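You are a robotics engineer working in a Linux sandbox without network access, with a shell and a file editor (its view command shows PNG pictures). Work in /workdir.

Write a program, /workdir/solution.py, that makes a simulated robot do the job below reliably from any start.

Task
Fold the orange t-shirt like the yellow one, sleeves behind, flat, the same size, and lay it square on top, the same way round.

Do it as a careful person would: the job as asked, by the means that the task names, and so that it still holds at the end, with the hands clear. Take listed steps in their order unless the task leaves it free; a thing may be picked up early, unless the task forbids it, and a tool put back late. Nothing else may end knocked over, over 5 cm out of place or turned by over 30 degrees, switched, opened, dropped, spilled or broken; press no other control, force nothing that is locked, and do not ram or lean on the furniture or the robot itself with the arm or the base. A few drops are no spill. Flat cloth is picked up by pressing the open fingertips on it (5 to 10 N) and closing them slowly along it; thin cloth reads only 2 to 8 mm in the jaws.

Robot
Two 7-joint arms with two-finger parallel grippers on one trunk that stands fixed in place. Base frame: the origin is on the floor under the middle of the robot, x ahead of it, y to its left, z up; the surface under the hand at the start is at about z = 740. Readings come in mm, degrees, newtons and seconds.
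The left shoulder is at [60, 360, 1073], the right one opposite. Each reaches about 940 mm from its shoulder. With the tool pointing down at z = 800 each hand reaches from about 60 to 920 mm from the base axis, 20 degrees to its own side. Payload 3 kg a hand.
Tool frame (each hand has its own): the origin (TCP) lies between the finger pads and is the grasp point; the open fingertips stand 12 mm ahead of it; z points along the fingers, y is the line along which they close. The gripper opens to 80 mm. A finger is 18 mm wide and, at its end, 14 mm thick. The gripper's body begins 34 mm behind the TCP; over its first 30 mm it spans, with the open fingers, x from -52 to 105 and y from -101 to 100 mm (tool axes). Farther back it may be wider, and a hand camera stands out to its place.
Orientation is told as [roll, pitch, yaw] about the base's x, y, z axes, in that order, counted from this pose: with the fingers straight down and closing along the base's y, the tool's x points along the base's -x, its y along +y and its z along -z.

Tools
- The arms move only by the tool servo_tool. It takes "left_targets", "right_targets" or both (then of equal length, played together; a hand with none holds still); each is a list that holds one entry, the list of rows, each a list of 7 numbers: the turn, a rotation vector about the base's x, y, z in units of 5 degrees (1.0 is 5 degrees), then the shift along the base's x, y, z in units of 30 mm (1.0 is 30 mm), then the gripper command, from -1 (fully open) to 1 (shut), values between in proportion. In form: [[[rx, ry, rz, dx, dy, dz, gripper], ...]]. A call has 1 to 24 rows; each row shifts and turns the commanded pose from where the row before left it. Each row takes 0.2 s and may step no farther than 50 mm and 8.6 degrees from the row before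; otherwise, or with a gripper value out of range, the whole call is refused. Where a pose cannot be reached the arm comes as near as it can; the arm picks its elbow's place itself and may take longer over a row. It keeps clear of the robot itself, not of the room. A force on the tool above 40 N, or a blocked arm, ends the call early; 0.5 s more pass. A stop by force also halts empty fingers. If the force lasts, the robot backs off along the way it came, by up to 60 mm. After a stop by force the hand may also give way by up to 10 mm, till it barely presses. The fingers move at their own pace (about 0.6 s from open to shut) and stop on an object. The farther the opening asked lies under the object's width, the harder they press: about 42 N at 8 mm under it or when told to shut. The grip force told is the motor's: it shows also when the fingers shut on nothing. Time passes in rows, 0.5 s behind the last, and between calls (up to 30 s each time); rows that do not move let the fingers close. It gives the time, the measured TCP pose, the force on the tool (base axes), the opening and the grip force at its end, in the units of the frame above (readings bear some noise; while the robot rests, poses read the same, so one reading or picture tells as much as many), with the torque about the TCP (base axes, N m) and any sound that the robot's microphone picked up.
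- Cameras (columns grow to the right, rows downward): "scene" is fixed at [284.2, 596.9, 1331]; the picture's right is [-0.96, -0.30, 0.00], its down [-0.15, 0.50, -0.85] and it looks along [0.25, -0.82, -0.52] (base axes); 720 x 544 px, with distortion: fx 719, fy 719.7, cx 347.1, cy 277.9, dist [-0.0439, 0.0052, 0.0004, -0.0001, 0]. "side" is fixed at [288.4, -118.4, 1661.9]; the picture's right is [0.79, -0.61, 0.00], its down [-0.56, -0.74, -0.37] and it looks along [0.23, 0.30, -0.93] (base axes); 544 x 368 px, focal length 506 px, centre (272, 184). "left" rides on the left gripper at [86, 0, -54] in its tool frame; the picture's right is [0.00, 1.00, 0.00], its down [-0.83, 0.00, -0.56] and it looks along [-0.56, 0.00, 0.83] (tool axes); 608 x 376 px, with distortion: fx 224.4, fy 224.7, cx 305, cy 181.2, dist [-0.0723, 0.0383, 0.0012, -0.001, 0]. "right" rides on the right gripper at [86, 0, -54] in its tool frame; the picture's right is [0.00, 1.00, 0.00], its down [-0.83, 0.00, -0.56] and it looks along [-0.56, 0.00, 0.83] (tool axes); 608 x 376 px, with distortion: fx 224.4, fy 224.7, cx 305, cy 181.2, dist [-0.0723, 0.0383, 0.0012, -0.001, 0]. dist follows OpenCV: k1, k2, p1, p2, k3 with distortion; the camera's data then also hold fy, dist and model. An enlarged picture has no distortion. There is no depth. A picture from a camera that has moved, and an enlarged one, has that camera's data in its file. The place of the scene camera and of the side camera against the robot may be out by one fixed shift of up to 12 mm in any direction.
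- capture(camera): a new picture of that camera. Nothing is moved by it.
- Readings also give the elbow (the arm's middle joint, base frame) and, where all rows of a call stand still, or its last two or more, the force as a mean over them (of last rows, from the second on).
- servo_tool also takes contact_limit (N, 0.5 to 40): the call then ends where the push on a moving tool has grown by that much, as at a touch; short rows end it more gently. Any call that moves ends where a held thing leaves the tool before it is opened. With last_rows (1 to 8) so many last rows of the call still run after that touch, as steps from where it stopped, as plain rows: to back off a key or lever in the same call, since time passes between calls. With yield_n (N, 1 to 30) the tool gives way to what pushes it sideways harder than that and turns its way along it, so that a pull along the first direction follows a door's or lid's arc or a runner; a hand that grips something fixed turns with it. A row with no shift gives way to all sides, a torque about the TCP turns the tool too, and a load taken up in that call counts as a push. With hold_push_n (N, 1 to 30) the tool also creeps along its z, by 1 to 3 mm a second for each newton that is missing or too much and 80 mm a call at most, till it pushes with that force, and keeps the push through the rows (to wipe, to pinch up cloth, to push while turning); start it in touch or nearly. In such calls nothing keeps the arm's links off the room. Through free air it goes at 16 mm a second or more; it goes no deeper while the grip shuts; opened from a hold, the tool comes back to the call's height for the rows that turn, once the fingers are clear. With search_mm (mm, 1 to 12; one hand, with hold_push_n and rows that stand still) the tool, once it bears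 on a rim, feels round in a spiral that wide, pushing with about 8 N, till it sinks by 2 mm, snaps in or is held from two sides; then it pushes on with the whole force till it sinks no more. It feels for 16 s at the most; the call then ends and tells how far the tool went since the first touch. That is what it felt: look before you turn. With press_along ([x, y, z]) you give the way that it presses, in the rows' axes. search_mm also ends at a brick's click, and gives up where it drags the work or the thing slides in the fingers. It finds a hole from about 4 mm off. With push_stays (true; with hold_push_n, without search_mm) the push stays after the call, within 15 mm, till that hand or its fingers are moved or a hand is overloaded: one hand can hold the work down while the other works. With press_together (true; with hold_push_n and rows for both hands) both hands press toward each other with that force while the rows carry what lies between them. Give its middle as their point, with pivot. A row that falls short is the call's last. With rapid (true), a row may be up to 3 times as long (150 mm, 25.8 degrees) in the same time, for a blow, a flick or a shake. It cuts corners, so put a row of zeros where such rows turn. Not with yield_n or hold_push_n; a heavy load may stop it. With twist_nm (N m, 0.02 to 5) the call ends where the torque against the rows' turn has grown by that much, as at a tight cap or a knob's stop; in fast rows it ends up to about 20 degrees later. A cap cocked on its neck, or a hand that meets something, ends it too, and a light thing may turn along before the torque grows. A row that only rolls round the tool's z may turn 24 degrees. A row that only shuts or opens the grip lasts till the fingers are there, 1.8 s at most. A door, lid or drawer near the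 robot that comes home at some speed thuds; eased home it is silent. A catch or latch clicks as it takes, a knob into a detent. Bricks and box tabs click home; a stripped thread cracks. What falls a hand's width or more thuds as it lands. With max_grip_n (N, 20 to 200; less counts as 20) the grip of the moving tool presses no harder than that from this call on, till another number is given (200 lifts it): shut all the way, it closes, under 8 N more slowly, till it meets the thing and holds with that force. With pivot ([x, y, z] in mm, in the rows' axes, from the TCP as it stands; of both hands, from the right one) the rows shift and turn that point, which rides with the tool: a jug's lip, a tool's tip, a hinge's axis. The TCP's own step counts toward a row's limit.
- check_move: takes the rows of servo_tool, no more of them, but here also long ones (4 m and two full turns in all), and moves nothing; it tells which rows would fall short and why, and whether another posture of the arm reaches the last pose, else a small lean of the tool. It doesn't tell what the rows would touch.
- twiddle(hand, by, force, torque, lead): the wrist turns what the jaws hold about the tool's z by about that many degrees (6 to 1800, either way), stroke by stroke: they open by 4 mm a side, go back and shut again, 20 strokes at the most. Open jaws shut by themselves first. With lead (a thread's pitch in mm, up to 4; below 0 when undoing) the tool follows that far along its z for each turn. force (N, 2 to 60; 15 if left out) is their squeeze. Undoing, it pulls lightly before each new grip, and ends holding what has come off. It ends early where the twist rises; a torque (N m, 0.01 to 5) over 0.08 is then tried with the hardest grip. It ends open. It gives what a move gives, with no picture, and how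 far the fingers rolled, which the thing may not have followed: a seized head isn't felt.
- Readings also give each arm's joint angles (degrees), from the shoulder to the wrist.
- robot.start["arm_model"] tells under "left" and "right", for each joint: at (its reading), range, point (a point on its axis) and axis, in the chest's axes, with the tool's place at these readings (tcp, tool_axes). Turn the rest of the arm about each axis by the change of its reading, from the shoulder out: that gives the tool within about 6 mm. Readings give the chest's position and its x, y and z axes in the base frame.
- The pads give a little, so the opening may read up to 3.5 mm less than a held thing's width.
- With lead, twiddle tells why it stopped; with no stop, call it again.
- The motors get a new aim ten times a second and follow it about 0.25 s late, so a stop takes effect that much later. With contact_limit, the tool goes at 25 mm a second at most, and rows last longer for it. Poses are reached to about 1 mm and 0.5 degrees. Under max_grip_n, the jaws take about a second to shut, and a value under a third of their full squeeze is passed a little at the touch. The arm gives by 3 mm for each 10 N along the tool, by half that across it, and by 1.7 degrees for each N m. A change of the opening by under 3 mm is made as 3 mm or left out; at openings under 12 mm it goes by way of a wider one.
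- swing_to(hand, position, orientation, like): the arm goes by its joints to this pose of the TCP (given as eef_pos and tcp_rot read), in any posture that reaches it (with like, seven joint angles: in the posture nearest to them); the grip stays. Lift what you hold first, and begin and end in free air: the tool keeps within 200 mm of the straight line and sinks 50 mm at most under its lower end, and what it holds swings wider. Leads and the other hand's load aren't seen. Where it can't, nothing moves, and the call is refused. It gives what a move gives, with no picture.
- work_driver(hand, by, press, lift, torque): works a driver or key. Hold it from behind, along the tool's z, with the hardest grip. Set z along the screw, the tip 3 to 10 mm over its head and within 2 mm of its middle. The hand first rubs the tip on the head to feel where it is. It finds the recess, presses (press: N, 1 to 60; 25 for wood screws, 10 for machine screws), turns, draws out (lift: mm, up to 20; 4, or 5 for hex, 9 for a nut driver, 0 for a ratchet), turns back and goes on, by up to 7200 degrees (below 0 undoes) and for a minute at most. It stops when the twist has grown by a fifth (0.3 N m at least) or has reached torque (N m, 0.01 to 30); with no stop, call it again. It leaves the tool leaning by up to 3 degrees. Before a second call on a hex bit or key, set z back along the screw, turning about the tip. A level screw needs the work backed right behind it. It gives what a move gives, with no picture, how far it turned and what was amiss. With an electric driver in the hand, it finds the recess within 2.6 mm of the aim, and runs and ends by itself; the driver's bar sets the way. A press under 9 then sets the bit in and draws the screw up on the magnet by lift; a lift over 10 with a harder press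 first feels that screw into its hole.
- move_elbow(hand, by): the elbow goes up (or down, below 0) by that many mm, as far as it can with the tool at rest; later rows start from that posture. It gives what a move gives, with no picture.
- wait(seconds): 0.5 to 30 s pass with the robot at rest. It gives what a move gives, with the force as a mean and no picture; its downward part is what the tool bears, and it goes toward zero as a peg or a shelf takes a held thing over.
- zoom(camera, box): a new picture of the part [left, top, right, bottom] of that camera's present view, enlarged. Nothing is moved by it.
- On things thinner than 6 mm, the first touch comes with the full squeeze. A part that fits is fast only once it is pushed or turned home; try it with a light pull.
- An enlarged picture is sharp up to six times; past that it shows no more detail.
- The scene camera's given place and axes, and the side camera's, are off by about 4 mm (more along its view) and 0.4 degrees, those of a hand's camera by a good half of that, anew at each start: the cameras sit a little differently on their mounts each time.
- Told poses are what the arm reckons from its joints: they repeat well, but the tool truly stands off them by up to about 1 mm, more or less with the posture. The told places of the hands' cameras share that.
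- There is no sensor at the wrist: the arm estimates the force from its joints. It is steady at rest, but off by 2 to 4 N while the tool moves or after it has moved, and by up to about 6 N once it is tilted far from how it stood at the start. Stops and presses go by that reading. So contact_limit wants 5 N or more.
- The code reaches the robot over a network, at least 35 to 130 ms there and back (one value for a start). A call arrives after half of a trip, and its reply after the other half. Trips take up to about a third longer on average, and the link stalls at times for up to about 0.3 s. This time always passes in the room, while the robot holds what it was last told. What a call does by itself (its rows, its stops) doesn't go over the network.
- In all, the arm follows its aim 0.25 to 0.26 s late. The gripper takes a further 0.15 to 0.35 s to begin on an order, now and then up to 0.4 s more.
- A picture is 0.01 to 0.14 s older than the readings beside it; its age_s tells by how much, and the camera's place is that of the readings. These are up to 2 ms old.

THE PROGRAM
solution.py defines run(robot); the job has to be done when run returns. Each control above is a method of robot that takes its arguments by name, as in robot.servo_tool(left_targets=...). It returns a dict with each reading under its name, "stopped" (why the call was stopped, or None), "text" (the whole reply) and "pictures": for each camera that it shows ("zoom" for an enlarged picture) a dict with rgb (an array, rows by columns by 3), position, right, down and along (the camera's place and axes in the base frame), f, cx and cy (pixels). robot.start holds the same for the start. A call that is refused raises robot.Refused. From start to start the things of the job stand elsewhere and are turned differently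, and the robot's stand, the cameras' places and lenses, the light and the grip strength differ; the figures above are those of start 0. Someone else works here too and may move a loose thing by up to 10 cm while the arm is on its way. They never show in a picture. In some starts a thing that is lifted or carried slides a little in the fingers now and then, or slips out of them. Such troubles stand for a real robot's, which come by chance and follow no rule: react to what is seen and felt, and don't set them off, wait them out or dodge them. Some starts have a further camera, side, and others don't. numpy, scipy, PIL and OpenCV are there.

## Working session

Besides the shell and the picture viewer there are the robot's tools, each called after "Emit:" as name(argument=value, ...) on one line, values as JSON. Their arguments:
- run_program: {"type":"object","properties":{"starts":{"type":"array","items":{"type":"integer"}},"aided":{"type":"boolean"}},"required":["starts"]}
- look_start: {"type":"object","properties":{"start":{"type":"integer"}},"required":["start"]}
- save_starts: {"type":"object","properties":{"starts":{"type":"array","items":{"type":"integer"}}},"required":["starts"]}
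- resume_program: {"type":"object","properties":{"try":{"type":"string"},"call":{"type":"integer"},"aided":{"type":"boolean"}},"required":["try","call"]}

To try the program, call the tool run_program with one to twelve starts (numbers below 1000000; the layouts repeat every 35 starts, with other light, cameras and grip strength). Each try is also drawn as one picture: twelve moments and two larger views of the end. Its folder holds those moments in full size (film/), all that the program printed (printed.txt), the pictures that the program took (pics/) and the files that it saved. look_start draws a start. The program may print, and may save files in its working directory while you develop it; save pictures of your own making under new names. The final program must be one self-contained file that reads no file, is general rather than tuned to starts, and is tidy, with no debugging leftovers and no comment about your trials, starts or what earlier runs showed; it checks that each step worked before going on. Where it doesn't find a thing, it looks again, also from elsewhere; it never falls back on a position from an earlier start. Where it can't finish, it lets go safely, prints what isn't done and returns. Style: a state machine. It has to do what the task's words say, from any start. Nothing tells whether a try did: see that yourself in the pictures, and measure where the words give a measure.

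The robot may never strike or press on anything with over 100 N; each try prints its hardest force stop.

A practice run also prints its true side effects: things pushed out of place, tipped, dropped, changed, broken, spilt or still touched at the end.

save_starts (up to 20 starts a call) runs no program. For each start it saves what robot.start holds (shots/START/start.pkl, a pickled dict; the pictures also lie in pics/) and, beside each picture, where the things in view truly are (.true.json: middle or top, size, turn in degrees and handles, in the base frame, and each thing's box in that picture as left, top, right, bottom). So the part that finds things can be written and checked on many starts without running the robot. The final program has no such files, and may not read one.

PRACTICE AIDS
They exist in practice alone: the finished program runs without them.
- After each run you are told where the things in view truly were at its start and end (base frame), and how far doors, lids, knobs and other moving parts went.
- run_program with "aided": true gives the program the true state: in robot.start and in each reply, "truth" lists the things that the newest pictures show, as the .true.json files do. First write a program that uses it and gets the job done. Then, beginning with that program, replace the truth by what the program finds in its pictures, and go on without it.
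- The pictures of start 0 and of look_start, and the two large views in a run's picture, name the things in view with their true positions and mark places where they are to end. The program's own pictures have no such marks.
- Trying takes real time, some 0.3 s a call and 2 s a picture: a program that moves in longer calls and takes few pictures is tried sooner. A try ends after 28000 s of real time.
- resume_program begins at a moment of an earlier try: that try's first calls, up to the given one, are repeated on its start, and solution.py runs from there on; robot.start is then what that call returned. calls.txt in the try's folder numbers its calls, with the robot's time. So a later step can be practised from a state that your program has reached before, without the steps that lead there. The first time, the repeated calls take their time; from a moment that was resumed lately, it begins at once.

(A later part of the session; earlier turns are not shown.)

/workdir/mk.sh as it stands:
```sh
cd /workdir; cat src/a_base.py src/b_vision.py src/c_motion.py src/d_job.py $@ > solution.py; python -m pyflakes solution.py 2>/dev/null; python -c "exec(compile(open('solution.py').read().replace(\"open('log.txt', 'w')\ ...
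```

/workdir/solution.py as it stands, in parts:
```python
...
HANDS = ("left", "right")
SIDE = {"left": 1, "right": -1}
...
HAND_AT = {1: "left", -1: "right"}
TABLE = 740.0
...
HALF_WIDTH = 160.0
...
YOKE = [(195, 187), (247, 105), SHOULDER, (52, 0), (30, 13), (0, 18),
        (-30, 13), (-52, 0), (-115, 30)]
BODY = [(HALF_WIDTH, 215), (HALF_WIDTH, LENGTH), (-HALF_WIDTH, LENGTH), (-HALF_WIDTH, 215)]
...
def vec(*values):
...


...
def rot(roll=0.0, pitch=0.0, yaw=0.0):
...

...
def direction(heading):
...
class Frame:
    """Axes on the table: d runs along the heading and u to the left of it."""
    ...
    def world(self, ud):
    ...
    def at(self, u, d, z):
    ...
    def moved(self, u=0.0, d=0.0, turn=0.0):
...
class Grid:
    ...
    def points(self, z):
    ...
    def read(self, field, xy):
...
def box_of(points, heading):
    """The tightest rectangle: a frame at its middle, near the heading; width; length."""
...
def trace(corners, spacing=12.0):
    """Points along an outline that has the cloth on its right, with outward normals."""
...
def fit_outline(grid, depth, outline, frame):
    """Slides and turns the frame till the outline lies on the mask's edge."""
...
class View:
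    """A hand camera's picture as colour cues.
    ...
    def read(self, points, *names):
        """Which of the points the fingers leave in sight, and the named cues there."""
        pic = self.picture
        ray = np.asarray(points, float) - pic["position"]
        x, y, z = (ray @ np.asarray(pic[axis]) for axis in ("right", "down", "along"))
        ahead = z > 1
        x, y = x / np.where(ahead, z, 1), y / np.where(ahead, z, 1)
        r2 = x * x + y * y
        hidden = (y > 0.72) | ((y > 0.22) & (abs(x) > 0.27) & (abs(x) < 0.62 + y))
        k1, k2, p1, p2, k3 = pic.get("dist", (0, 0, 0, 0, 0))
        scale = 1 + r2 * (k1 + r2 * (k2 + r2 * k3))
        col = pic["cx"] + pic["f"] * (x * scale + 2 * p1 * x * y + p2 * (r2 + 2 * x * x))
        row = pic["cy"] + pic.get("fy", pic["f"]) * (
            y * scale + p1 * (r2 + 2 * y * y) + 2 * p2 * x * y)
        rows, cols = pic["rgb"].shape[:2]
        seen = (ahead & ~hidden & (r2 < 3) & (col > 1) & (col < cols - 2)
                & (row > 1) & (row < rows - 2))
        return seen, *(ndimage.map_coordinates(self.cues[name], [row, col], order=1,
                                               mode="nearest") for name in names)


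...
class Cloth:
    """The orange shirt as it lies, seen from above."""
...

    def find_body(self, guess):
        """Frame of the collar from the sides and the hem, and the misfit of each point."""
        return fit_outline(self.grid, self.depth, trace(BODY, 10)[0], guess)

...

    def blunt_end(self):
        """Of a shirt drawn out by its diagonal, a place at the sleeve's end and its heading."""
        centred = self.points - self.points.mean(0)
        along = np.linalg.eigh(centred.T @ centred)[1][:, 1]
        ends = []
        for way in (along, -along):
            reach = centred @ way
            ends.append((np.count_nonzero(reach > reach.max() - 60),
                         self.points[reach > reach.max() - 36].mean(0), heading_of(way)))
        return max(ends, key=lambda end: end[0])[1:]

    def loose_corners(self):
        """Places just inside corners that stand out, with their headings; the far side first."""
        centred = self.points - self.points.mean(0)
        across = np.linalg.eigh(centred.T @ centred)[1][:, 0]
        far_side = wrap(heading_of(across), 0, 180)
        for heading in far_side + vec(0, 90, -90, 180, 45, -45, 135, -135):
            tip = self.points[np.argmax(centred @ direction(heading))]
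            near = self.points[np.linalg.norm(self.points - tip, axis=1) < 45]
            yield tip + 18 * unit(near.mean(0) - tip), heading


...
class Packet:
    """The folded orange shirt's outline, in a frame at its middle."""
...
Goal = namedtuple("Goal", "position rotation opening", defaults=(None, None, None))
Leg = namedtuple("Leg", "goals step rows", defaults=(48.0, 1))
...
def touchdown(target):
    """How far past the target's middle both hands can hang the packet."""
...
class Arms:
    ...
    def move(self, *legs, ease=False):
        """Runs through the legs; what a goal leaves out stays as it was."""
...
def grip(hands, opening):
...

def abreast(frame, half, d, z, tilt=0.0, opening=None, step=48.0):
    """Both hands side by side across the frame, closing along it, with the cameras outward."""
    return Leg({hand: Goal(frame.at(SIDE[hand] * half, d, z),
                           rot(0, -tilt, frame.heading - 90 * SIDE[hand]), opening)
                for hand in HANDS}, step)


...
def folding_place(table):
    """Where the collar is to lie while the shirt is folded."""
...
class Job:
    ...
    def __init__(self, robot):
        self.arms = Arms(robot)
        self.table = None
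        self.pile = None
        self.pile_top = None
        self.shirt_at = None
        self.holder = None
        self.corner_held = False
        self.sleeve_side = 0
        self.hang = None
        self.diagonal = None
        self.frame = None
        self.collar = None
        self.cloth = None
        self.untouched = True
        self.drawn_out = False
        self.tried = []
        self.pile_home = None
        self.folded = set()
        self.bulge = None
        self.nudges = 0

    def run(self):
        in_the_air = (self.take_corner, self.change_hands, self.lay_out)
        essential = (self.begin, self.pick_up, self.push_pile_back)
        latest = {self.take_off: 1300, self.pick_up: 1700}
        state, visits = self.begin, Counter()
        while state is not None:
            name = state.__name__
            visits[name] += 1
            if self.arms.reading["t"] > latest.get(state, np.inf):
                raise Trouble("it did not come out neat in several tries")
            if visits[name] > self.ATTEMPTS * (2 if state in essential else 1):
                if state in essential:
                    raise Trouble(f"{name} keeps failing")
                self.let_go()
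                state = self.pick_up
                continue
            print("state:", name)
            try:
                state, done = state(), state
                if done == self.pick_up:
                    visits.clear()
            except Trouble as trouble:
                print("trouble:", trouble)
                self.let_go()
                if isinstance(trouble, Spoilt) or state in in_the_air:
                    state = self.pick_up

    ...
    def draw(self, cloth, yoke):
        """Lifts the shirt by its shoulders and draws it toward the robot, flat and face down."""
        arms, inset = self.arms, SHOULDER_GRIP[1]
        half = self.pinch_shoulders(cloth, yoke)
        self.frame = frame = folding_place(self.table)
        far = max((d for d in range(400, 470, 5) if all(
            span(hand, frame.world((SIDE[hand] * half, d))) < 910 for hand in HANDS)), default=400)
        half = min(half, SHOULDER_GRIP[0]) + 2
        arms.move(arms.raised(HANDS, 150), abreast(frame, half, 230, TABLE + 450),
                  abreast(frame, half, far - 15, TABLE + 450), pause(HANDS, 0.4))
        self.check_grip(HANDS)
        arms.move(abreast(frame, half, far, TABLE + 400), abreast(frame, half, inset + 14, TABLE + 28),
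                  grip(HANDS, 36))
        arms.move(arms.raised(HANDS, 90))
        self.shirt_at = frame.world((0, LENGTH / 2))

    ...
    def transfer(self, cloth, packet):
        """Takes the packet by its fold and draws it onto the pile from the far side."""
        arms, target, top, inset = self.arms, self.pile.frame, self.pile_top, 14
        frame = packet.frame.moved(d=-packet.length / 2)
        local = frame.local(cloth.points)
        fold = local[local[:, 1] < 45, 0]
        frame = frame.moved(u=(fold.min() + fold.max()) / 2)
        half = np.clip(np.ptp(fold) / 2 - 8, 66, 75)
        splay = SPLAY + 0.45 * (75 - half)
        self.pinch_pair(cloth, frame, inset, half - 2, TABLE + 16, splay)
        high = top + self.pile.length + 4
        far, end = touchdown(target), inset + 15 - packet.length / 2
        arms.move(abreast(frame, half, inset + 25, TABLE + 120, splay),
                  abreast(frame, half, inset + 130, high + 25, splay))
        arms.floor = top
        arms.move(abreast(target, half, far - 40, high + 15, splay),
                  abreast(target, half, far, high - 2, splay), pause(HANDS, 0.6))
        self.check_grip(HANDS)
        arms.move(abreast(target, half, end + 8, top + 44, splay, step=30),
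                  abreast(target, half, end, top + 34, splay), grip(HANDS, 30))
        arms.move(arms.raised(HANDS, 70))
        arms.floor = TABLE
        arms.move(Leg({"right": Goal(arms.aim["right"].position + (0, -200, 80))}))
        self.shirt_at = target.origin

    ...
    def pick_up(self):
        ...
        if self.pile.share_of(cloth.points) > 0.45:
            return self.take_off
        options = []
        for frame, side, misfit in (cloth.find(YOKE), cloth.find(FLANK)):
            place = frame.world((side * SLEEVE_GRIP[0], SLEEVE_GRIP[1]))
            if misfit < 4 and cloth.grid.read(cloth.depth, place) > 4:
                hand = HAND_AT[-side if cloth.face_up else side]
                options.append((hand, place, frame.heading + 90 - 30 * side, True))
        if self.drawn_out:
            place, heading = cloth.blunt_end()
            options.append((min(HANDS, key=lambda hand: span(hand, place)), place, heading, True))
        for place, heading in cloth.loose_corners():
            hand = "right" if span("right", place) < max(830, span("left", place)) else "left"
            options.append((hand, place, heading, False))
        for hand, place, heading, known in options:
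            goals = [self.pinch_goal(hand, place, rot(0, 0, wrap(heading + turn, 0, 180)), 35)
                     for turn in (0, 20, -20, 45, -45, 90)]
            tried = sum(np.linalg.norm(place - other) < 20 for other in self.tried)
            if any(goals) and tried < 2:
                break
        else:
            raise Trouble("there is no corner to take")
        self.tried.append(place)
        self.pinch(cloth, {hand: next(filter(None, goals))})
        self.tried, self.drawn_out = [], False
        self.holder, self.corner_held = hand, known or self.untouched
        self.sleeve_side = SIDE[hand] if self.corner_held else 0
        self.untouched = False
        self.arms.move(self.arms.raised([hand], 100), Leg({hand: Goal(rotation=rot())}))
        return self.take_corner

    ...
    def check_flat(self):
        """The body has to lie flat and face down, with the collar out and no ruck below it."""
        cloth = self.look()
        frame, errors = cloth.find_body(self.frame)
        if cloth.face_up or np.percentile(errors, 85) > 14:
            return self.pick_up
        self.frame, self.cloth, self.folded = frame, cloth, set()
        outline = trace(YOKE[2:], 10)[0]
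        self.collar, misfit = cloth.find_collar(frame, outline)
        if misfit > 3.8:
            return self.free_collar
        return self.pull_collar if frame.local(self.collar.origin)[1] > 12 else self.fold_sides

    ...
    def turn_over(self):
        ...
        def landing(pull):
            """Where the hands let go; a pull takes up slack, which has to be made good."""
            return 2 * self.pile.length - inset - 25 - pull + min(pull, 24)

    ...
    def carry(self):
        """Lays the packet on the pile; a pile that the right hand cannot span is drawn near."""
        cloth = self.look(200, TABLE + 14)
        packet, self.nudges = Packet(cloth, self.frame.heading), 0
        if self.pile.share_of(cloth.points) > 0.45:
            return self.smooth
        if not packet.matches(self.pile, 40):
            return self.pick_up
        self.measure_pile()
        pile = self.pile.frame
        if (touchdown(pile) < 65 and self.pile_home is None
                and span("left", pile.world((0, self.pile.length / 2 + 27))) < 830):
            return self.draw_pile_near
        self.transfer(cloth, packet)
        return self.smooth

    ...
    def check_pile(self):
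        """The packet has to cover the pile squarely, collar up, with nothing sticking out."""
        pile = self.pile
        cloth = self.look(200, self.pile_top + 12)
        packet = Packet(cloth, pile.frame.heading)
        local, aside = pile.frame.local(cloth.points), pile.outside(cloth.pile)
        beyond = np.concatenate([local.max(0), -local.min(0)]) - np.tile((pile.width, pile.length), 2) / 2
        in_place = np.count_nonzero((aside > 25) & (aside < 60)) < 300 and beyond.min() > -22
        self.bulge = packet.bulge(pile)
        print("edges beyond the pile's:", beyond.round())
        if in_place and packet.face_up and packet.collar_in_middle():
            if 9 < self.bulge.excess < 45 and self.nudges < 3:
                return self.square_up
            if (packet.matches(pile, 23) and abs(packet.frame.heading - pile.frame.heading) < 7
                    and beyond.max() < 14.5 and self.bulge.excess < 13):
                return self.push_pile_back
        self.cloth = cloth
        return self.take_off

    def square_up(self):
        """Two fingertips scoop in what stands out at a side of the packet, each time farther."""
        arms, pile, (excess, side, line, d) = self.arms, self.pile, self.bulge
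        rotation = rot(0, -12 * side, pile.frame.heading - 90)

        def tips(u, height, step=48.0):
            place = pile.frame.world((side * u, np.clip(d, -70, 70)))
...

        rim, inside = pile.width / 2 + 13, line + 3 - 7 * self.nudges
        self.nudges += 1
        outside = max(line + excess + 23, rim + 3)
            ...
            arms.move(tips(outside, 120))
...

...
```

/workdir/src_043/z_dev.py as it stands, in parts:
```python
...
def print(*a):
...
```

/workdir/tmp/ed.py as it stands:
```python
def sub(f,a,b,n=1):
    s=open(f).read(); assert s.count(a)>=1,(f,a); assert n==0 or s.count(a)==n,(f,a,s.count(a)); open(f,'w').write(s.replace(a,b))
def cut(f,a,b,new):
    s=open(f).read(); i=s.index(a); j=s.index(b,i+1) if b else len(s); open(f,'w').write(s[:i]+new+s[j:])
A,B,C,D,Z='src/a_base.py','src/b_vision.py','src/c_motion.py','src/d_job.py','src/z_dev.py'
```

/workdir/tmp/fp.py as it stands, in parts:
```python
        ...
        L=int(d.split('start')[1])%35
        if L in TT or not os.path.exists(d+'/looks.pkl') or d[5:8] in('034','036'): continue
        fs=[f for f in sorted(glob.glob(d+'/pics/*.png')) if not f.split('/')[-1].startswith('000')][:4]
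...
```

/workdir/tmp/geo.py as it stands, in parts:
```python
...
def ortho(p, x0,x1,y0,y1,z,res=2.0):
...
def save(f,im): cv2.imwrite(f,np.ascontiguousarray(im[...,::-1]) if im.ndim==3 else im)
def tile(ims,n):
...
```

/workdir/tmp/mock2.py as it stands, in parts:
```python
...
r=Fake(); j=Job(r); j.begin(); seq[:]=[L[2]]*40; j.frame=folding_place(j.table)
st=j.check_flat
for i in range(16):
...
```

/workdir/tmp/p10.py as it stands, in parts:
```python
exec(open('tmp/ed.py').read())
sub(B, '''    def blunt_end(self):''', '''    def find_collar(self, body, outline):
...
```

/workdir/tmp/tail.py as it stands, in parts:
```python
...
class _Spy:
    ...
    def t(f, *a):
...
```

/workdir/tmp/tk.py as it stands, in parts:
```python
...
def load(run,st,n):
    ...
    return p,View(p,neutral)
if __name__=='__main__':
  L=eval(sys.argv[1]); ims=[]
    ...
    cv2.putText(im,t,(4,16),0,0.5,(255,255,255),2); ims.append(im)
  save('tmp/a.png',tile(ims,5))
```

```bash
cd /workdir; cp tmp/solution_043.py solution.py; for d in runs/044_start*; do echo "== $d"; grep -E "RES|trouble|!!" $d/log.txt | cut -c1-120; done
```

```text
== runs/044_start701
  99.8 RES drawB0 e 3.0 [-14, 15] 0 pull_collar
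 123.8 RES pull_collar e 4.4 [-6, 15] 0 free_collar
 139.4 RES free_collar e 3.9 [-11, 80] -4 free_collar
 139.4 trouble: there is no room for the hands
 223.1 trouble: there is no cloth in the fingers
 223.1 !! 130 ['stopped in row 1 (right hand): the force on the tool passed its limit at 40 N (the readings are from aft
 224.6 trouble: stopped in row 1 (right hand): the force on the tool passed its limit at 40 N (the readings are from aft
 245.1 !! 145 ['stopped in row 1 (right hand): the force on the tool passed its limit at 40 N (the readings are from aft
 247.3 trouble: there is no cloth in the fingers
== runs/044_start705
  94.4 RES drawA0 e 2.5 [-10, 1] 0 fold_sides
 120.3 RES drawB e 3.7 [-13, 4] -2 fold_sides
 158.2 RES drawC e 1.6 [-15, 45] -4 pull_collar
 179.4 RES pull_collar e 6.3 [-2, 28] -6 free_collar
 188.9 !! 109 ['stopped in row 1 (left hand): the force on the tool passed its limit at 40 N (the readings are from afte
 204.9 RES free_collar e 2.9 [-14, 87] 2 pull_collar
 222.4 RES pull_collar e 6.1 [-9, 171] -3 free_collar
 222.4 trouble: there is no room for the hands
== runs/044_start706
  94.9 RES drawB0 e 3.3 [11, 31] -10 pull_collar
 105.9 !! 68 ['stopped in row 1 (right hand): the force on the tool passed its limit at 40 N (the readings are from afte
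 116.5 !! 75 ['stopped in row 1 (right hand): the force on the tool passed its limit at 40 N (the readings are from afte
 117.9 trouble: stopped in row 1 (right hand): the force on the tool passed its limit at 40 N (the readings are from aft
 117.9 !! 76 ["right hand out of reach, approached as far as the arm can: row 2 (row 2: the arm would meet the robot's b
 137.0 !! 85 ['stopped in row 1 (right hand): the force on the tool passed its limit at 40 N (the readings are from afte
 138.2 !! 86 ['stopped in row 1 (right hand): the force on the tool passed its limit at 40 N (the readings are from afte
 139.2 !! 87 ['stopped in row 1 (right hand): the force on the tool passed its limit at 40 N (the readings are from afte
 159.1 !! 96 ["right hand out of reach, approached as far as the arm can: row 1 (row 1: the arm would meet the robot's b
 165.2 RES pull_collar e 5.3 [4, 38] -11 free_collar
 196.4 RES free_collar e 3.3 [-14, 103] -1 pull_collar
 214.4 RES pull_collar e 5.5 [-33, 110] 2 free_collar
 214.4 trouble: there is no room for the hands
== runs/044_start712
 100.0 RES drawC0 e 1.2 [-13, 43] -1 pull_collar
 120.9 RES pull_collar e 5.1 [5, 7] -7 free_collar
 139.4 RES free_collar e 1.8 [-6, 92] -3 pull_collar
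 162.3 RES pull_collar e 6.1 [5, 130] -3 free_collar
 162.3 trouble: there is no room for the hands
== runs/044_start714
  95.3 RES drawB0 e 3.4 [-13, 13] -2 pull_collar
 116.0 RES pull_collar e 4.8 [-7, 8] -1 free_collar
 134.6 RES free_collar e 1.9 [-13, 91] -1 pull_collar
 152.6 RES pull_collar e 3.0 [-11, 98] -2 pull_collar
 186.3 RES drawA e 4.8 [-72, 119] -5 free_collar
 186.3 trouble: there is no room for the hands
== runs/044_start716
  95.2 RES drawB0 e 2.3 [-2, 12] -2 pull_collar
 103.1 !! 63 ['stopped in row 1 (right hand): the force on the tool passed its limit at 40 N (the readings are from afte
 106.1 !! 64 ['stopped in row 1 (right hand): the force on the tool passed its limit at 40 N (the readings are from afte
 118.2 RES pull_collar e 3.3 [-9, 14] 0 pull_collar
 151.7 RES drawC e 1.5 [-2, 54] -3 pull_collar
 176.8 RES pull_collar e 5.5 [59, 43] 0 free_collar
 204.2 RES free_collar e 3.7 [-6, 76] -6 pull_collar
 214.0 !! 117 ["right hand out of reach, approached as far as the arm can: row 6 (row 6: the arm would meet the robot's 
 218.9 !! 118 ["right hand out of reach, approached as far as the arm can: row 3 (row 3: the arm would meet the robot's 
 220.1 !! 119 ["right hand out of reach, approached as far as the arm can: row 2 (row 2: the arm would meet the robot's 
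 221.1 !! 120 ["right hand out of reach, approached as far as the arm can: row 1 (row 1: the arm would meet the robot's 
 221.8 !! 121 ["right hand out of reach, approached as far as the arm can: row 1 (row 1: the arm would meet the robot's 
 236.3 RES pull_collar BAD
== runs/044_start719
 104.8 RES drawB0 e 2.7 [-6, 12] -3 pull_collar
 126.6 RES pull_collar e 3.4 [-3, 12] -1 fold_sides
 156.7 RES drawA e 2.7 [-4, 14] -1 pull_collar
 178.6 RES pull_collar e 3.7 [2, 13] -3 pull_collar
 210.7 RES drawB e 6.2 [7, 46] -13 free_collar
 228.9 RES free_collar e 5.4 [1, 93] -7 free_collar
 228.9 trouble: there is no room for the hands
== runs/044_start722
  99.3 RES drawC0 e 2.2 [0, 41] -5 pull_collar
 126.9 RES pull_collar e 5.0 [-18, 38] -5 free_collar
 147.0 RES free_collar e 3.4 [-13, 90] 3 pull_collar
 174.0 RES pull_collar e 5.2 [37, 159] -1 free_collar
 174.0 trouble: there is no room for the hands
== runs/044_start723
  99.7 RES drawE0 e 1.4 [-7, 4] -1 fold_sides
 126.2 RES drawT e 2.2 [-2, 6] -5 fold_sides
 159.0 RES drawA e 3.2 [7, 20] -12 pull_collar
 178.3 RES pull_collar e 4.0 [10, 32] -8 free_collar
 200.1 RES free_collar e 2.6 [-17, 112] -4 pull_collar
 234.5 RES pull_collar BAD
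 242.0 trouble: there is no corner to take
 262.6 trouble: there is no corner to take
== runs/044_start729
  91.5 RES drawB0 e 2.0 [-6, 18] -2 pull_collar
 110.3 RES pull_collar e 3.8 [-1, 10] 1 free_collar
 129.1 RES free_collar e 2.0 [-7, 87] 3 pull_collar
 138.9 trouble: there is no cloth in the fingers
 158.7 trouble: there is no cloth in the fingers
 175.1 trouble: there is no cloth in the fingers
 191.1 trouble: there is no cloth in the fingers
 205.7 trouble: there is no cloth in the fingers
 222.6 trouble: there is no cloth in the fingers
 237.5 trouble: there is no cloth in the fingers
 255.7 trouble: there is no cloth in the fingers
 272.3 trouble: there is no cloth in the fingers
== runs/044_start730
 102.4 RES drawA0 e 2.5 [-3, -1] -1 fold_sides
 132.2 RES drawB e 2.8 [0, 8] -2 fold_sides
 159.3 RES drawC e 2.1 [1, 51] -6 pull_collar
 182.3 RES pull_collar e 6.5 [2, 34] -14 free_collar
 204.1 RES free_collar e 5.0 [15, 82] -18 free_collar
 204.1 trouble: there is no room for the hands
== runs/044_start733
 101.0 RES drawE0 e 2.2 [-14, 6] 1 fold_sides
 126.5 RES drawT e 1.7 [-4, 7] -3 fold_sides
 155.1 RES drawA e 2.9 [1, 12] -7 fold_sides
 176.1 RES free_collar e 1.4 [-6, 104] -2 pull_collar
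 194.0 RES pull_collar e 1.5 [-9, 105] -1 pull_collar
 223.5 RES drawB e 5.8 [4, 147] 1 free_collar
 223.5 trouble: there is no room for the hands
```

```bash
cd /workdir && python - <<'EOF'
import glob,cv2,sys,re
sys.path.insert(0,'tmp')
from geo import *
fs=sorted(glob.glob('runs/044_start*/mid_*.png'),key=lambda f:(f[-5],f[-7],f))
ims=[]
for f in fs:
    im=cv2.imread(f)[20:330,110:500,::-1].copy(); im=cv2.resize(im,None,fx=0.75,fy=0.75)
    cv2.putText(im,f[14:17]+' '+f[-7:-4],(4,18),0,0.6,(255,255,255),2); ims.append(im)
save('tmp/a.png',tile(ims,6)); print(len(ims))
EOF
```

```text
25
```

View /workdir/tmp/a.png

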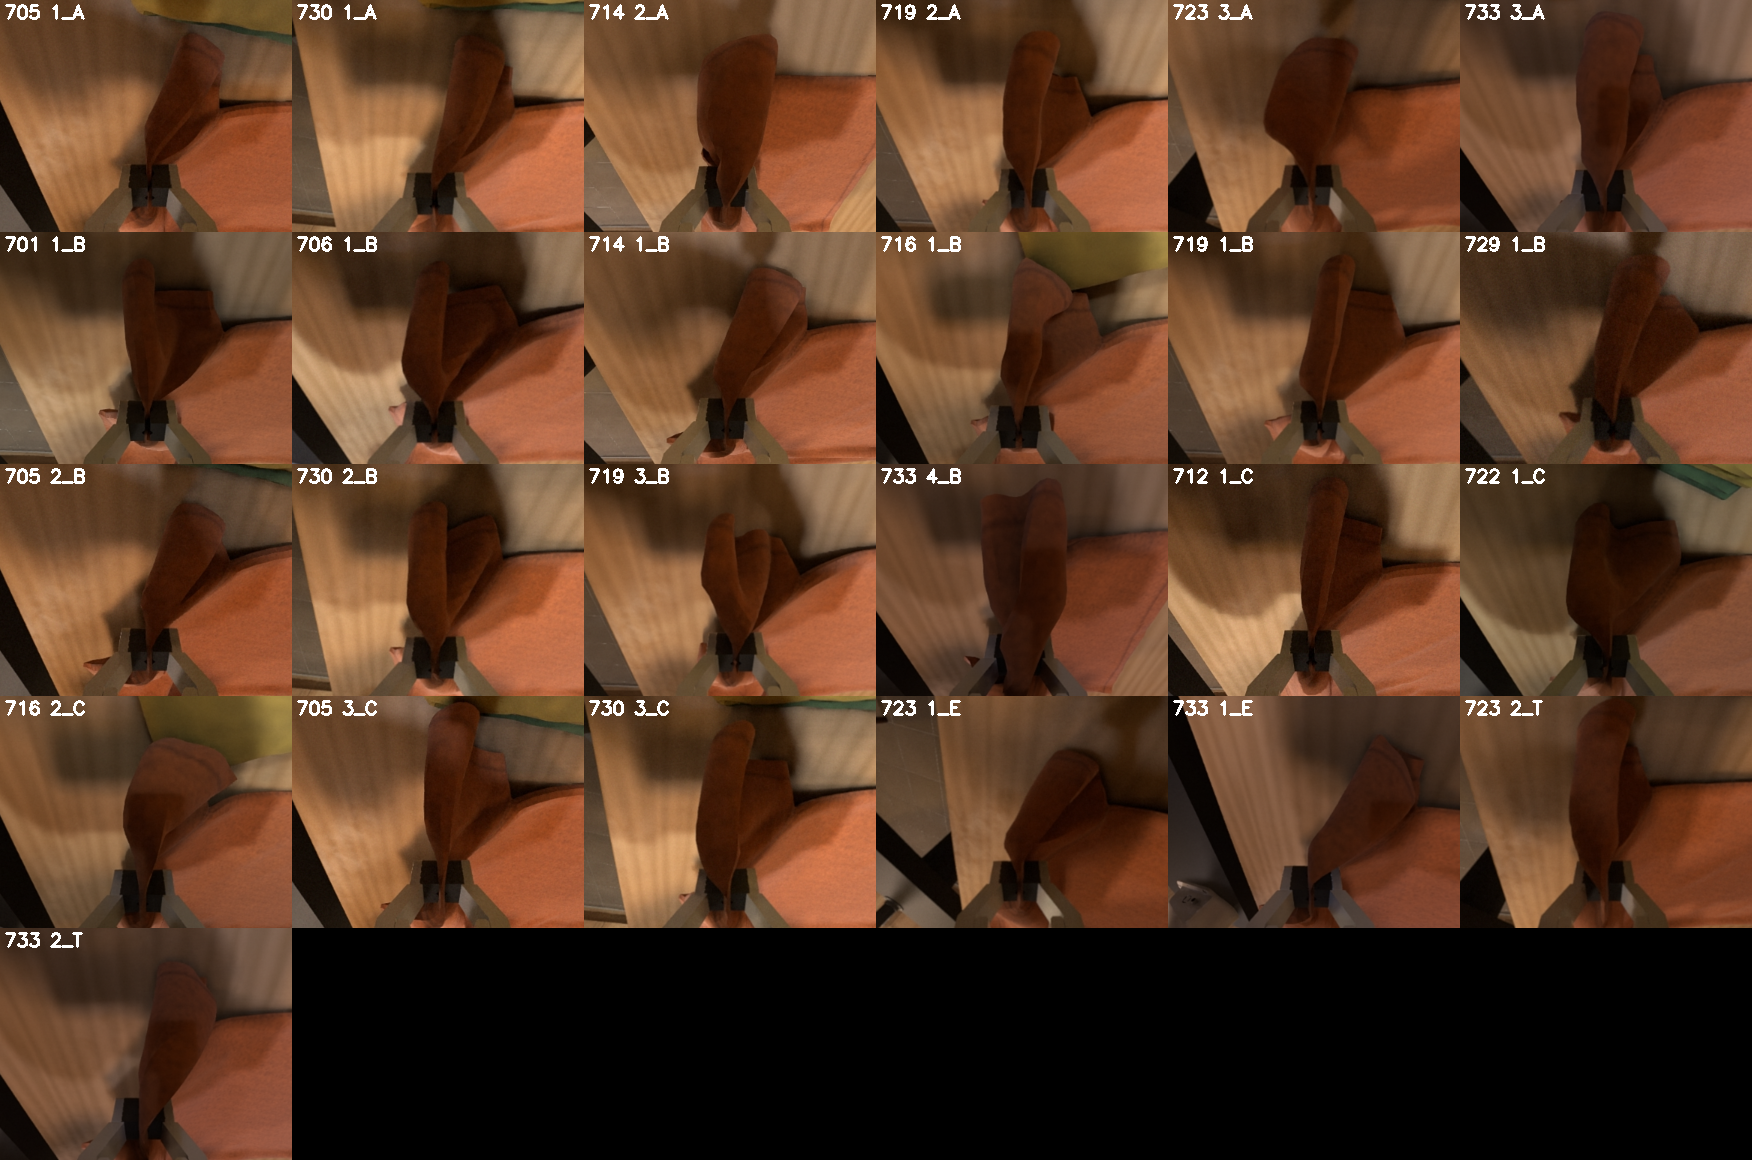

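```bash
cd /workdir && python - <<'EOF'
import glob,cv2,sys,re,pickle
sys.path.insert(0,'tmp')
from geo import *
rows=[]
for d in sorted(glob.glob('runs/044_start*')):
    L=[l for l in pickle.load(open(d+'/looks.pkl','rb')) if l[0]=='check_flat']
    R=[l.split('RES ')[1].strip() for l in open(d+'/log.txt') if 'RES' in l]
    for k,(l,r) in enumerate(zip(L,R)):
        x,y=l[3]
        im=ortho(l[1],230,560,y-290,y+290,746,2.0).copy()
        cv2.putText(im,d[-3:]+f' {k} '+r[:28],(4,14),0,0.45,(255,255,255),1); rows.append((r.split()[0],im))
keep=[im for t,im in sorted(rows,key=lambda r:r[0]) if t[:5] in('drawA','drawE','drawT','drawC')]+[im for t,im in rows if t=='pull_collar'][:12]+[im for t,im in rows if t=='free_collar'][:3]
save('tmp/a.png',tile(keep,6))
EOF
grep -E "pinch|RES" runs/044_start733/log.txt runs/044_start712/log.txt | cut -c15-170 | head -24
```

```text
733/log.txt:  40.0   pinch call 24 r[446, -70, 756] F10.8 w8.6 q[9, 31, 22, 136, -37, 19, 77]
733/log.txt:  83.5   held pinch ([429, 37, 754], [2.7, 0.8, 9.9]) ([573, -216, 755], [0.3, 0.2, 9.1]) [[733.0, 227.0, 747.0], [499.0, 22.0, 751.0], [627.0, 
733/log.txt:  83.5   pinch call 51 l[429, 37, 754] F9.9 w3.1 q[29, 29, 10, 136, -19, 15, -6] r[573, -216, 755] F9.1 w3.8 q[-16, 37, 27, 126, -41, 25, -74]
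733/log.txt: 101.0 RES drawE0 e 2.2 [-14, 6] 1 fold_sides
733/log.txt: 110.7   held pinch ([320, 60, 754], [1.5, -0.1, 5.3]) ([317, -232, 756], [1.6, -2.0, 8.5]) [[669.0, 91.0, 742.0], [659.0, -225.0, 751.0], [376.
733/log.txt: 110.7   pinch call 65 l[320, 60, 754] F5.3 w3.2 q[36, 22, 7, 152, -28, 6, -20] r[317, -232, 756] F8.5 w3.8 q[32, 18, -18, 168, -47, -7, -26]
733/log.txt: 126.5 RES drawT e 1.7 [-4, 7] -3 fold_sides
733/log.txt: 137.9   held pinch ([327, 68, 754], [2.4, 1.3, 15.5]) ([315, -222, 756], [3.6, -0.2, 16.0]) [[667.0, 101.0, 742.0], [659.0, -215.0, 752.0], [37
733/log.txt: 137.9   pinch call 79 l[327, 68, 754] F15.5 w3.8 q[35, 22, 6, 153, -29, 5, -22] r[315, -222, 756] F16.0 w3.8 q[26, 19, -14, 162, -77, -5, 1]
733/log.txt: 155.1 RES drawA e 2.9 [1, 12] -7 fold_sides
733/log.txt: 164.7   held pinch ([313, 76, 754], [1.6, -0.8, 5.7]) ([322, -215, 756], [0.6, -0.9, 8.1]) [[650.0, 118.0, 745.0], [662.0, -198.0, 752.0], [376
733/log.txt: 164.7   pinch call 92 l[313, 76, 754] F5.7 w3.8 q[36, 21, 6, 155, -31, 5, -15] r[322, -215, 756] F8.1 w4.3 q[5, 19, 7, 160, -78, 2, -4]
733/log.txt: 176.1 RES free_collar e 1.4 [-6, 104] -2 pull_collar
733/log.txt: 185.5   held pinch ([366, 22, 760], [0.7, -1.9, 7.5]) ([366, -171, 759], [0.9, -0.1, 8.4]) [[642.0, 113.0, 746.0], [643.0, -206.0, 752.0], [371
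733/log.txt: 185.5   pinch call 104 l[366, 22, 760] F7.5 w4.3 q[23, 28, 24, 148, 19, -4, -65] r[366, -171, 759] F8.4 w3.8 q[-6, 26, 42, 154, 70, -5, -130]
733/log.txt: 194.0 RES pull_collar e 1.5 [-9, 105] -1 pull_collar
733/log.txt: 207.9   held pinch ([263, 72, 756], [0.6, 1.2, 5.1]) ([286, -218, 756], [-1.4, 0.5, 7.9]) [[510.0, 129.0, 746.0], [534.0, -191.0, 752.0], [282.
733/log.txt: 207.9   pinch call 116 l[263, 72, 756] F5.1 w7.6 q[13, 24, 27, 154, -67, 11, 20] r[286, -218, 756] F7.9 w5.8 q[8, 15, 16, 164, -70, 18, -2]
733/log.txt: 223.5 RES drawB e 5.8 [4, 147] 1 free_collar
733/log.txt: 240.8   pinch call 137 r[560, -197, 755] F6.6 w2.2 q[7, 32, 9, 129, -14, 19, 35]
712/log.txt:  39.0   pinch call 24 r[578, -8, 757] F10.4 w8.2 q[14, 45, 20, 107, -27, 33, 54]
712/log.txt:  79.2   held pinch ([458, -22, 755], [0.5, 0.1, 7.0]) ([613, -268, 757], [2.4, 1.3, 12.3]) [[708.0, 172.0, 756.0], [536.0, -33.0, 752.0], [657.
712/log.txt:  79.2   pinch call 50 l[458, -22, 755] F7.0 w3.4 q[29, 35, 13, 124, -19, 23, -3] r[613, -268, 757] F12.3 w2.9 q[-14, 38, 21, 122, -31, 25, -90]
712/log.txt: 100.0 RES drawC0 e 1.2 [-13, 43] -1 pull_collar
```

View /workdir/tmp/a.png

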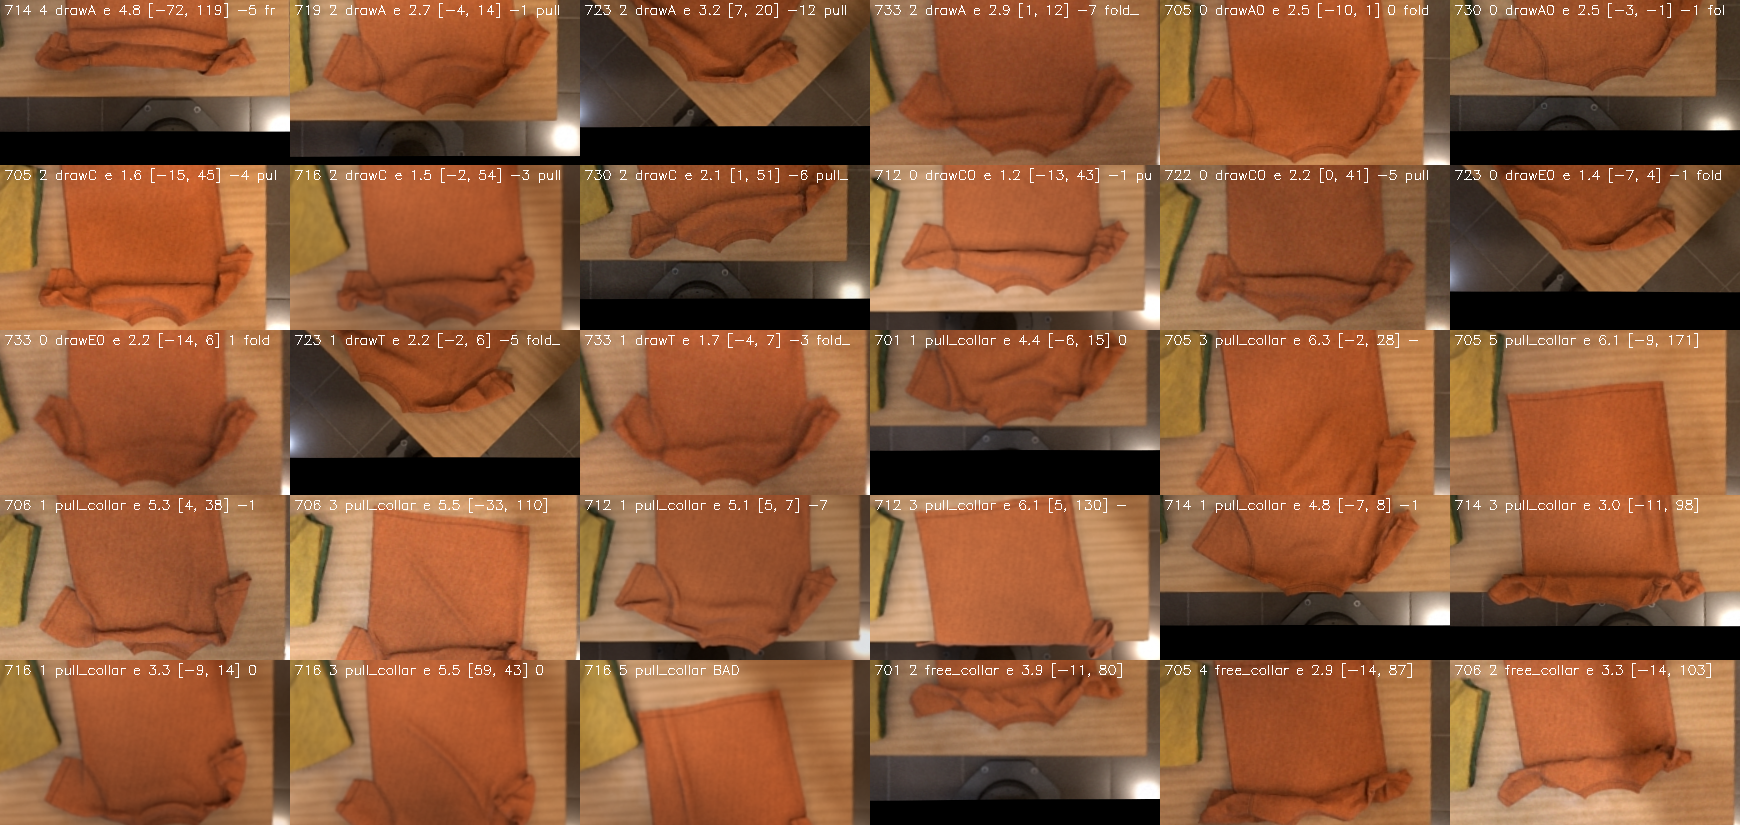

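```bash
cd /workdir && cp src_043/*.py src/ && sh mk.sh && cmp solution.py tmp/solution_043.py; cat > tmp/ln.py <<'EOF'
import sys,glob,os,json,re
sys.path.insert(0,'tmp')
exec(open('tmp/tk.py').read().split("if __name__")[0])
for st in (1406,1412,1414,1418,1419,1422,1425,1429,1430,1432,1433,1434):
    fs=sorted(glob.glob(f'runs/043_start{st}/pics/*.png'),key=lambda f:int(os.path.basename(f).split('_')[0]))
    num=lambda f:int(os.path.basename(f).split('_')[0])
    J={f:json.load(open(f.replace('.png','.json'))) for f in fs}
    hi=[f for f in fs if ('left' in f or 'right' in f) and J[f]['position'][2]>1120 and J[f]['along'][2]<-0.6 and num(f)>60]
    ns={num(f) for f in hi}
    L=[f for f in hi if num(f)+1 not in ns and num(f)-1 not in ns]
    out=[]; prev=None
    for f in L:
        p,v=load('043',st,num(f)); z=J[f]['position'][2]
        pos,al=vec(*p['position']),vec(*p['along'])
        zz=746 if z>1260 else 754 if z<1197 else 794
        c=Cloth(v,pos[:2]+(30,0),zz)
        if c.area<12000: continue
        b,w,l=box_of(c.points,0)
        if 1197<=z<1215: continue
        if z>1260:
            prev=(num(f),round(w),round(l)) if w<230 else None
        elif z<1197 and prev: out.append(('strip',prev,'table',round(w),round(l))); prev=None
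        elif z>=1215 and out and len(out[-1])==5: out[-1]+=('pile',round(w),round(l))
    for o in out: print(st,*o)
EOF
python tmp/ln.py
```

```text
1406 strip (116, 196, 425) table 236 248
1406 strip (575, 171, 426) table 180 204 pile 187 237
1412 strip (109, 180, 436) table 204 237 pile 197 236
1414 strip (110, 176, 445) table 166 221 pile 191 246
1418 strip (122, 167, 438) table 166 219 pile 179 233
1419 strip (114, 172, 434) table 176 232 pile 192 247
1419 strip (282, 178, 434) table 175 227 pile 201 240
1419 strip (522, 172, 424) table 193 227 pile 204 240
1422 strip (139, 183, 430) table 184 230 pile 191 237
1425 strip (112, 176, 433) table 184 219 pile 196 223
1429 strip (814, 167, 432) table 170 222 pile 175 239
1430 strip (111, 171, 440) table 175 227 pile 187 242
1432 strip (109, 167, 435) table 160 223 pile 177 230
1433 strip (115, 173, 436) table 178 239 pile 194 245
1433 strip (680, 159, 419) table 163 244 pile 197 243
1434 strip (134, 174, 441) table 177 249 pile 201 245
```

```bash
cd /workdir && cat > tmp/p11.py <<'EOF'
exec(open('tmp/ed.py').read())
# vision
sub(B, '''    def blunt_end(self):''', '''    def lies_flat(self, guess):
        """The frame of the collar if the body lies flat and face down, else None."""
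        frame, errors = fit_outline(self.grid, self.depth, trace(BODY, 10)[0], guess)
        return None if self.face_up or np.percentile(errors, 85) > 14 else frame

    def collar_lies_out(self, frame, table):
        """Whether the collar is neither tucked under nor pushed back into a ruck."""
        outline = trace(YOKE[2:], 10)[0]
        outline = outline[table.read("inland", frame.world(outline)) > -8]
        if len(outline) < 6:
            return True
        collar, errors = fit_outline(self.grid, self.depth, outline, frame.moved(d=8))
        return errors.mean() < 3.9 and frame.local(collar.origin)[1] < 21

    def blunt_end(self):''')
cut(B, '''    def find_body(self, guess):''', '''    def lies_flat(self, guess):''', '')
sub(B, '''    def loose_corners(self):
        """Places just inside corners that stand out, with their headings; the far side first."""''',
'''    def loose_corners(self, near_first):
        """Places just inside corners that stand out, with their headings."""''')
sub(B, '''        for heading in far_side + vec(0, 90, -90, 180, 45, -45, 135, -135):''',
'''        for heading in far_side + 180 * near_first + vec(0, 90, -90, 180, 45, -45, 135, -135):''')
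# motion
sub(C, '''def abreast(frame, half, d, z, tilt=0.0, opening=None, step=48.0):
    """Both hands side by side across the frame, closing along it, with the cameras outward."""
    return Leg({hand: Goal(frame.at(SIDE[hand] * half, d, z),
                           rot(0, -tilt, frame.heading - 90 * SIDE[hand]), opening)
                for hand in HANDS}, step)''', '''def abreast(frame, half, d, z, tilt=0.0, opening=None, step=48.0, lead=0.0):
    """Both hands side by side across the frame, closing along it, with the cameras outward.

    tilt leans the wrists apart; lead points the fingers toward the frame's near end.
    """
    return Leg({hand: Goal(frame.at(side * half, d, z),
                           rot(-side * lead, -tilt, frame.heading - 90 * side), opening)
                for hand, side in SIDE.items()}, step)''')
# job
sub(D, '''        self.frame = frame = folding_place(self.table)
''', '''        # The collar of a shirt that has lain flat droops more: it is held forward as it comes down,
        # and after it was tucked under all the same, it is set down more steeply.
        lead = 0 if self.frame is None else 20
        self.frame = frame = folding_place(self.table)
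''')
sub(D, '''        arms.move(abreast(frame, half, far, TABLE + 400), abreast(frame, half, inset + 14, TABLE + 28),
                  grip(HANDS, 36))
''', '''        end = inset + 14
        way = [((far + end) / 2, 214), *[(end + 12, 66)] * (self.tucks % 2), (end, 28)]
        arms.move(abreast(frame, half, far, TABLE + 400),
                  *(abreast(frame, half, d, TABLE + z, lead=lead) for d, z in way), grip(HANDS, 36))
''')
cut(D, '''        frame, errors = cloth.find_body(self.frame)''', '''        self.frame, self.cloth, self.folded = frame, cloth, set()''', '''        frame = cloth.lies_flat(self.frame)
        if frame is None:
            return self.pick_up
        if not cloth.collar_lies_out(frame, self.table):
            self.tucks += 1
            return self.pick_up
''')
sub(D, '''        self.frame, self.cloth, self.folded = frame, cloth, set()''', '''        self.frame, self.cloth, self.folded, self.tucks = frame, cloth, set(), 0''')
sub(D, '''        if self.drawn_out:
            place, heading = cloth.blunt_end()''', '''        frame = self.frame and cloth.lies_flat(self.frame)
        if frame:
            local = frame.local(cloth.points)
            for tip in sorted(local[[local[:, 0].argmax(), local[:, 0].argmin()]], key=lambda p: -abs(p[0])):
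                side = int(np.sign(tip[0]))
                if abs(tip[0]) > HALF_WIDTH + 40:
                    place = frame.world(tip + (-17 * side, 4))
                    options.append((HAND_AT[side], place, frame.heading + 90 - 30 * side, True))
        if self.drawn_out:
            place, heading = cloth.blunt_end()''')
sub(D, '''cloth.loose_corners():''', '''cloth.loose_corners(self.guesses % 2):''')
sub(D, '''        self.tried, self.drawn_out = [], False
''', '''        self.tried, self.drawn_out = [], False
        self.guesses += not (known or self.untouched)
''')
sub(D, '''        self.tried = []
        self.pile_home''', '''        self.tried = []
        self.guesses = 0
        self.tucks = 0
        self.pile_home''')
sub(D, '''return 2 * self.pile.length - inset - 25 - pull''', '''return 2 * self.pile.length - inset - 41 - pull''')
sub(D, '''        far, end = touchdown(target), inset + 15 - packet.length / 2
''', '''        # Rucks and folded tips come out as the packet hangs, so its own length counts only in part.
        length = 0.4 * packet.length + 0.6 * self.pile.length
        far, end = touchdown(target), inset + 17 - length / 2
''')
sub(D, '''        self.nudges = 0
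''', '''        self.nudges = []
''')
sub(D, '''Packet(cloth, self.frame.heading), 0''', '''Packet(cloth, self.frame.heading), []''')
sub(D, '''self.nudges < 3''', '''len(self.nudges) < 3''')
sub(D, '''line + 3 - 7 * self.nudges
        self.nudges += 1''', '''line + 3 - 6 * self.nudges.count(side)
        self.nudges.append(side)''')
EOF
python tmp/p11.py && sh mk.sh && python tmp/mock.py 2>&1 | head -16; awk '{ if (length($0)>110) print FILENAME": "FNR": "length($0) }' solution.py
cat > tmp/tk2.py <<'EOF'
import sys,glob,json
sys.path.insert(0,'tmp')
exec(open('tmp/tk.py').read().split("if __name__")[0])
L=[(1412,67),(1414,68),(1418,71),(1419,70),(1422,69),(1425,69),(1430,69),(1432,68),(1434,68),(1433,72),(1406,72),(1429,70),(1429,780),(1419,243),(1419,398),(1419,484),(1433,254),(1433,313),(1433,364),(1433,411),(1433,458),(1433,514),(1433,611),(1433,817),(1406,382),(1406,429),(1406,538)]
class T:
    def read(s,f,xy): return np.full(len(xy),50.)
for st,n in L:
    p,v=load('043',st,n); c=Cloth(v,vec(500,-50),746); m=c.points.mean(0)
    fr=next(filter(None,(c.lies_flat(Frame(m-235*direction(h),h)) for h in (0,-10,10,-20,20))),None)
    if not fr: print(st,n,'not flat'); continue
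    local=fr.local(c.points)
    tips=local[[local[:,0].argmax(),local[:,0].argmin()]]
    print(st,n,c.collar_lies_out(fr,T()),tips.round().tolist(),[round(float(c.grid.read(c.depth,fr.world(t+(-17*np.sign(t[0]),4))))) for t in tips])
EOF
python tmp/tk2.py
```

```text
state: begin
state: pick_up
state: take_corner
state: lay_out
state: draw_flat
state: check_flat
state: fold_sides
state: turn_over
state: carry
state: draw_pile_near
state: carry
state: smooth
state: check_pile
edges beyond the pile's: [  2. -20.  12.   9.]
state: square_up
state: check_pile
1412 67 True [[229.0, 116.0], [-221.0, 146.0]] [17, 12]
1414 68 True [[238.0, 114.0], [-219.0, 147.0]] [12, 13]
1418 71 True [[241.0, 115.0], [-213.0, 150.0]] [15, 12]
1419 70 True [[232.0, 109.0], [-223.0, 155.0]] [14, 12]
1422 69 True [[239.0, 116.0], [-226.0, 144.0]] [12, 11]
1425 69 True [[227.0, 131.0], [-229.0, 137.0]] [4, 14]
1430 69 True [[235.0, 104.0], [-225.0, 153.0]] [13, 12]
1432 68 True [[235.0, 104.0], [-218.0, 157.0]] [15, 9]
1434 68 True [[229.0, 120.0], [-228.0, 145.0]] [11, 11]
1433 72 True [[238.0, 103.0], [-218.0, 154.0]] [15, 10]
1406 72 True [[212.0, 132.0], [-229.0, 146.0]] [7, 10]
1429 70 True [[229.0, 111.0], [-223.0, 151.0]] [13, 11]
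1429 780 True [[238.0, 116.0], [-246.0, 113.0]] [13, 12]
1419 243 True [[236.0, 107.0], [-254.0, 118.0]] [13, 9]
1419 398 False [[204.0, 157.0], [-230.0, 108.0]] [16, 12]
1419 484 True [[228.0, 114.0], [-224.0, 142.0]] [14, 8]
1433 254 False [[240.0, 105.0], [-206.0, 120.0]] [12, 16]
1433 313 False [[228.0, 128.0], [-245.0, 108.0]] [13, 14]
1433 364 False [[234.0, 116.0], [-222.0, 123.0]] [10, 16]
1433 411 False [[232.0, 126.0], [-241.0, 106.0]] [9, 14]
1433 458 False [[230.0, 113.0], [-248.0, 125.0]] [10, 8]
1433 514 False [[233.0, 124.0], [-239.0, 134.0]] [10, 7]
1433 611 True [[219.0, 112.0], [-241.0, 111.0]] [13, 15]
1433 817 False [[242.0, 106.0], [-221.0, 97.0]] [11, 16]
1406 382 False [[242.0, 116.0], [-244.0, 112.0]] [15, 11]
1406 429 False [[224.0, 128.0], [-244.0, 112.0]] [8, 14]
1406 538 True [[236.0, 127.0], [-240.0, 113.0]] [13, 10]
```

```bash
cd /workdir && python - <<'EOF'
exec(open('tmp/ed.py').read())
sub(D,"latest = {self.take_off: 1300, self.pick_up: 1700}","latest = {self.take_off: 1250, self.pick_up: 1600}")
EOF
sh mk.sh; cat > tmp/tk3.py <<'EOF'
import sys,glob,json,pickle,re
sys.path.insert(0,'tmp')
from geo import *
exec(open('solution.py').read())
class T:
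    def read(s,f,xy): return np.full(len(xy),50.)
for d in sorted(glob.glob('runs/03[3-7]_start*'))+sorted(glob.glob('runs/044*')):
    try: L=pickle.load(open(d+'/looks.pkl','rb'))
    except Exception: continue
    out=[]
    for k,l in enumerate(L):
        if l[0]!='check_flat': continue
        hand='left'
        v=View(l[1],View(L[0][1]).neutral); c=Cloth(v,l[3],746)
        if c.area<20000: continue
        m=c.points.mean(0)
        fr=next(filter(None,(c.lies_flat(Frame(m-235*direction(h),h)) for h in (0,-15,15,-30,30,-45,45))),None)
        if not fr: out.append('nf'); continue
        o=trace(YOKE[2:],10)[0]; col,e=fit_outline(c.grid,c.depth,o,fr.moved(d=8))
        nxt=L[k+1][0][:4] if k+1<len(L) else '-'
        out.append(f"{e.mean():.1f}/{fr.local(col.origin)[1]:.0f}{'' if c.collar_lies_out(fr,T()) else ' REJ'}>{nxt}")
        if '044' in d: break
    print(d[5:].replace('_start',':'),*out,end=' | ')
EOF
python tmp/tk3.py
```

```text
033:630 2.3/2>fold | 033:633 2.1/2>fold | 033:635 2.1/-3>fold | 033:637 2.5/1>fold | 033:639 2.6/-2>fold | 033:640 2.2/4>fold | 033:643 2.2/9>fold | 033:645 3.0/9>fold | 033:647 3.5/12>fold | 033:651 2.9/-3>fold | 033:656 2.4/11>fold | 033:658 2.8/8>fold | 035:665 2.0/3>fold | 035:668 2.1/11>fold | 035:670 2.5/3>fold | 035:674 2.0/-5>fold | 035:675 2.4/5>fold | 035:680 2.9/4>fold | 035:682 2.9/12>fold | 035:685 5.2/24 REJ>chec 4.7/28 REJ>chec 4.6/27 REJ>chec 4.5/26 REJ>chec 4.6/26 REJ>pick | 035:688 2.9/8>fold | 035:691 2.1/2>fold | 035:749 2.9/3>fold | 035:903 2.4/6>fold | 037:700 nf | 037:702 2.4/4>fold | 037:705 2.7/2>fold | 037:709 2.6/16>fold | 037:711 1.9/3>fold | 037:714 3.2/5>fold | 037:717 2.8/4>fold | 037:720 2.6/4>fold | 037:723 2.6/3>fold | 037:726 3.2/6>fold | 037:728 3.0/3>fold | 037:731 2.6/8>fold | 044:701 3.1/14>chec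 | 044:705 2.7/0>chec | 044:706 3.5/30 REJ>pull | 044:712 1.3/42 REJ>chec | 044:714 3.4/13>chec | 044:716 2.3/11>chec | 044:719 2.7/11>chec | 044:722 2.1/41 REJ>chec | 044:723 1.5/6>chec | 044:729 2.1/18>chec | 044:730 2.5/-2>chec | 044:733 2.2/7>chec | 
```

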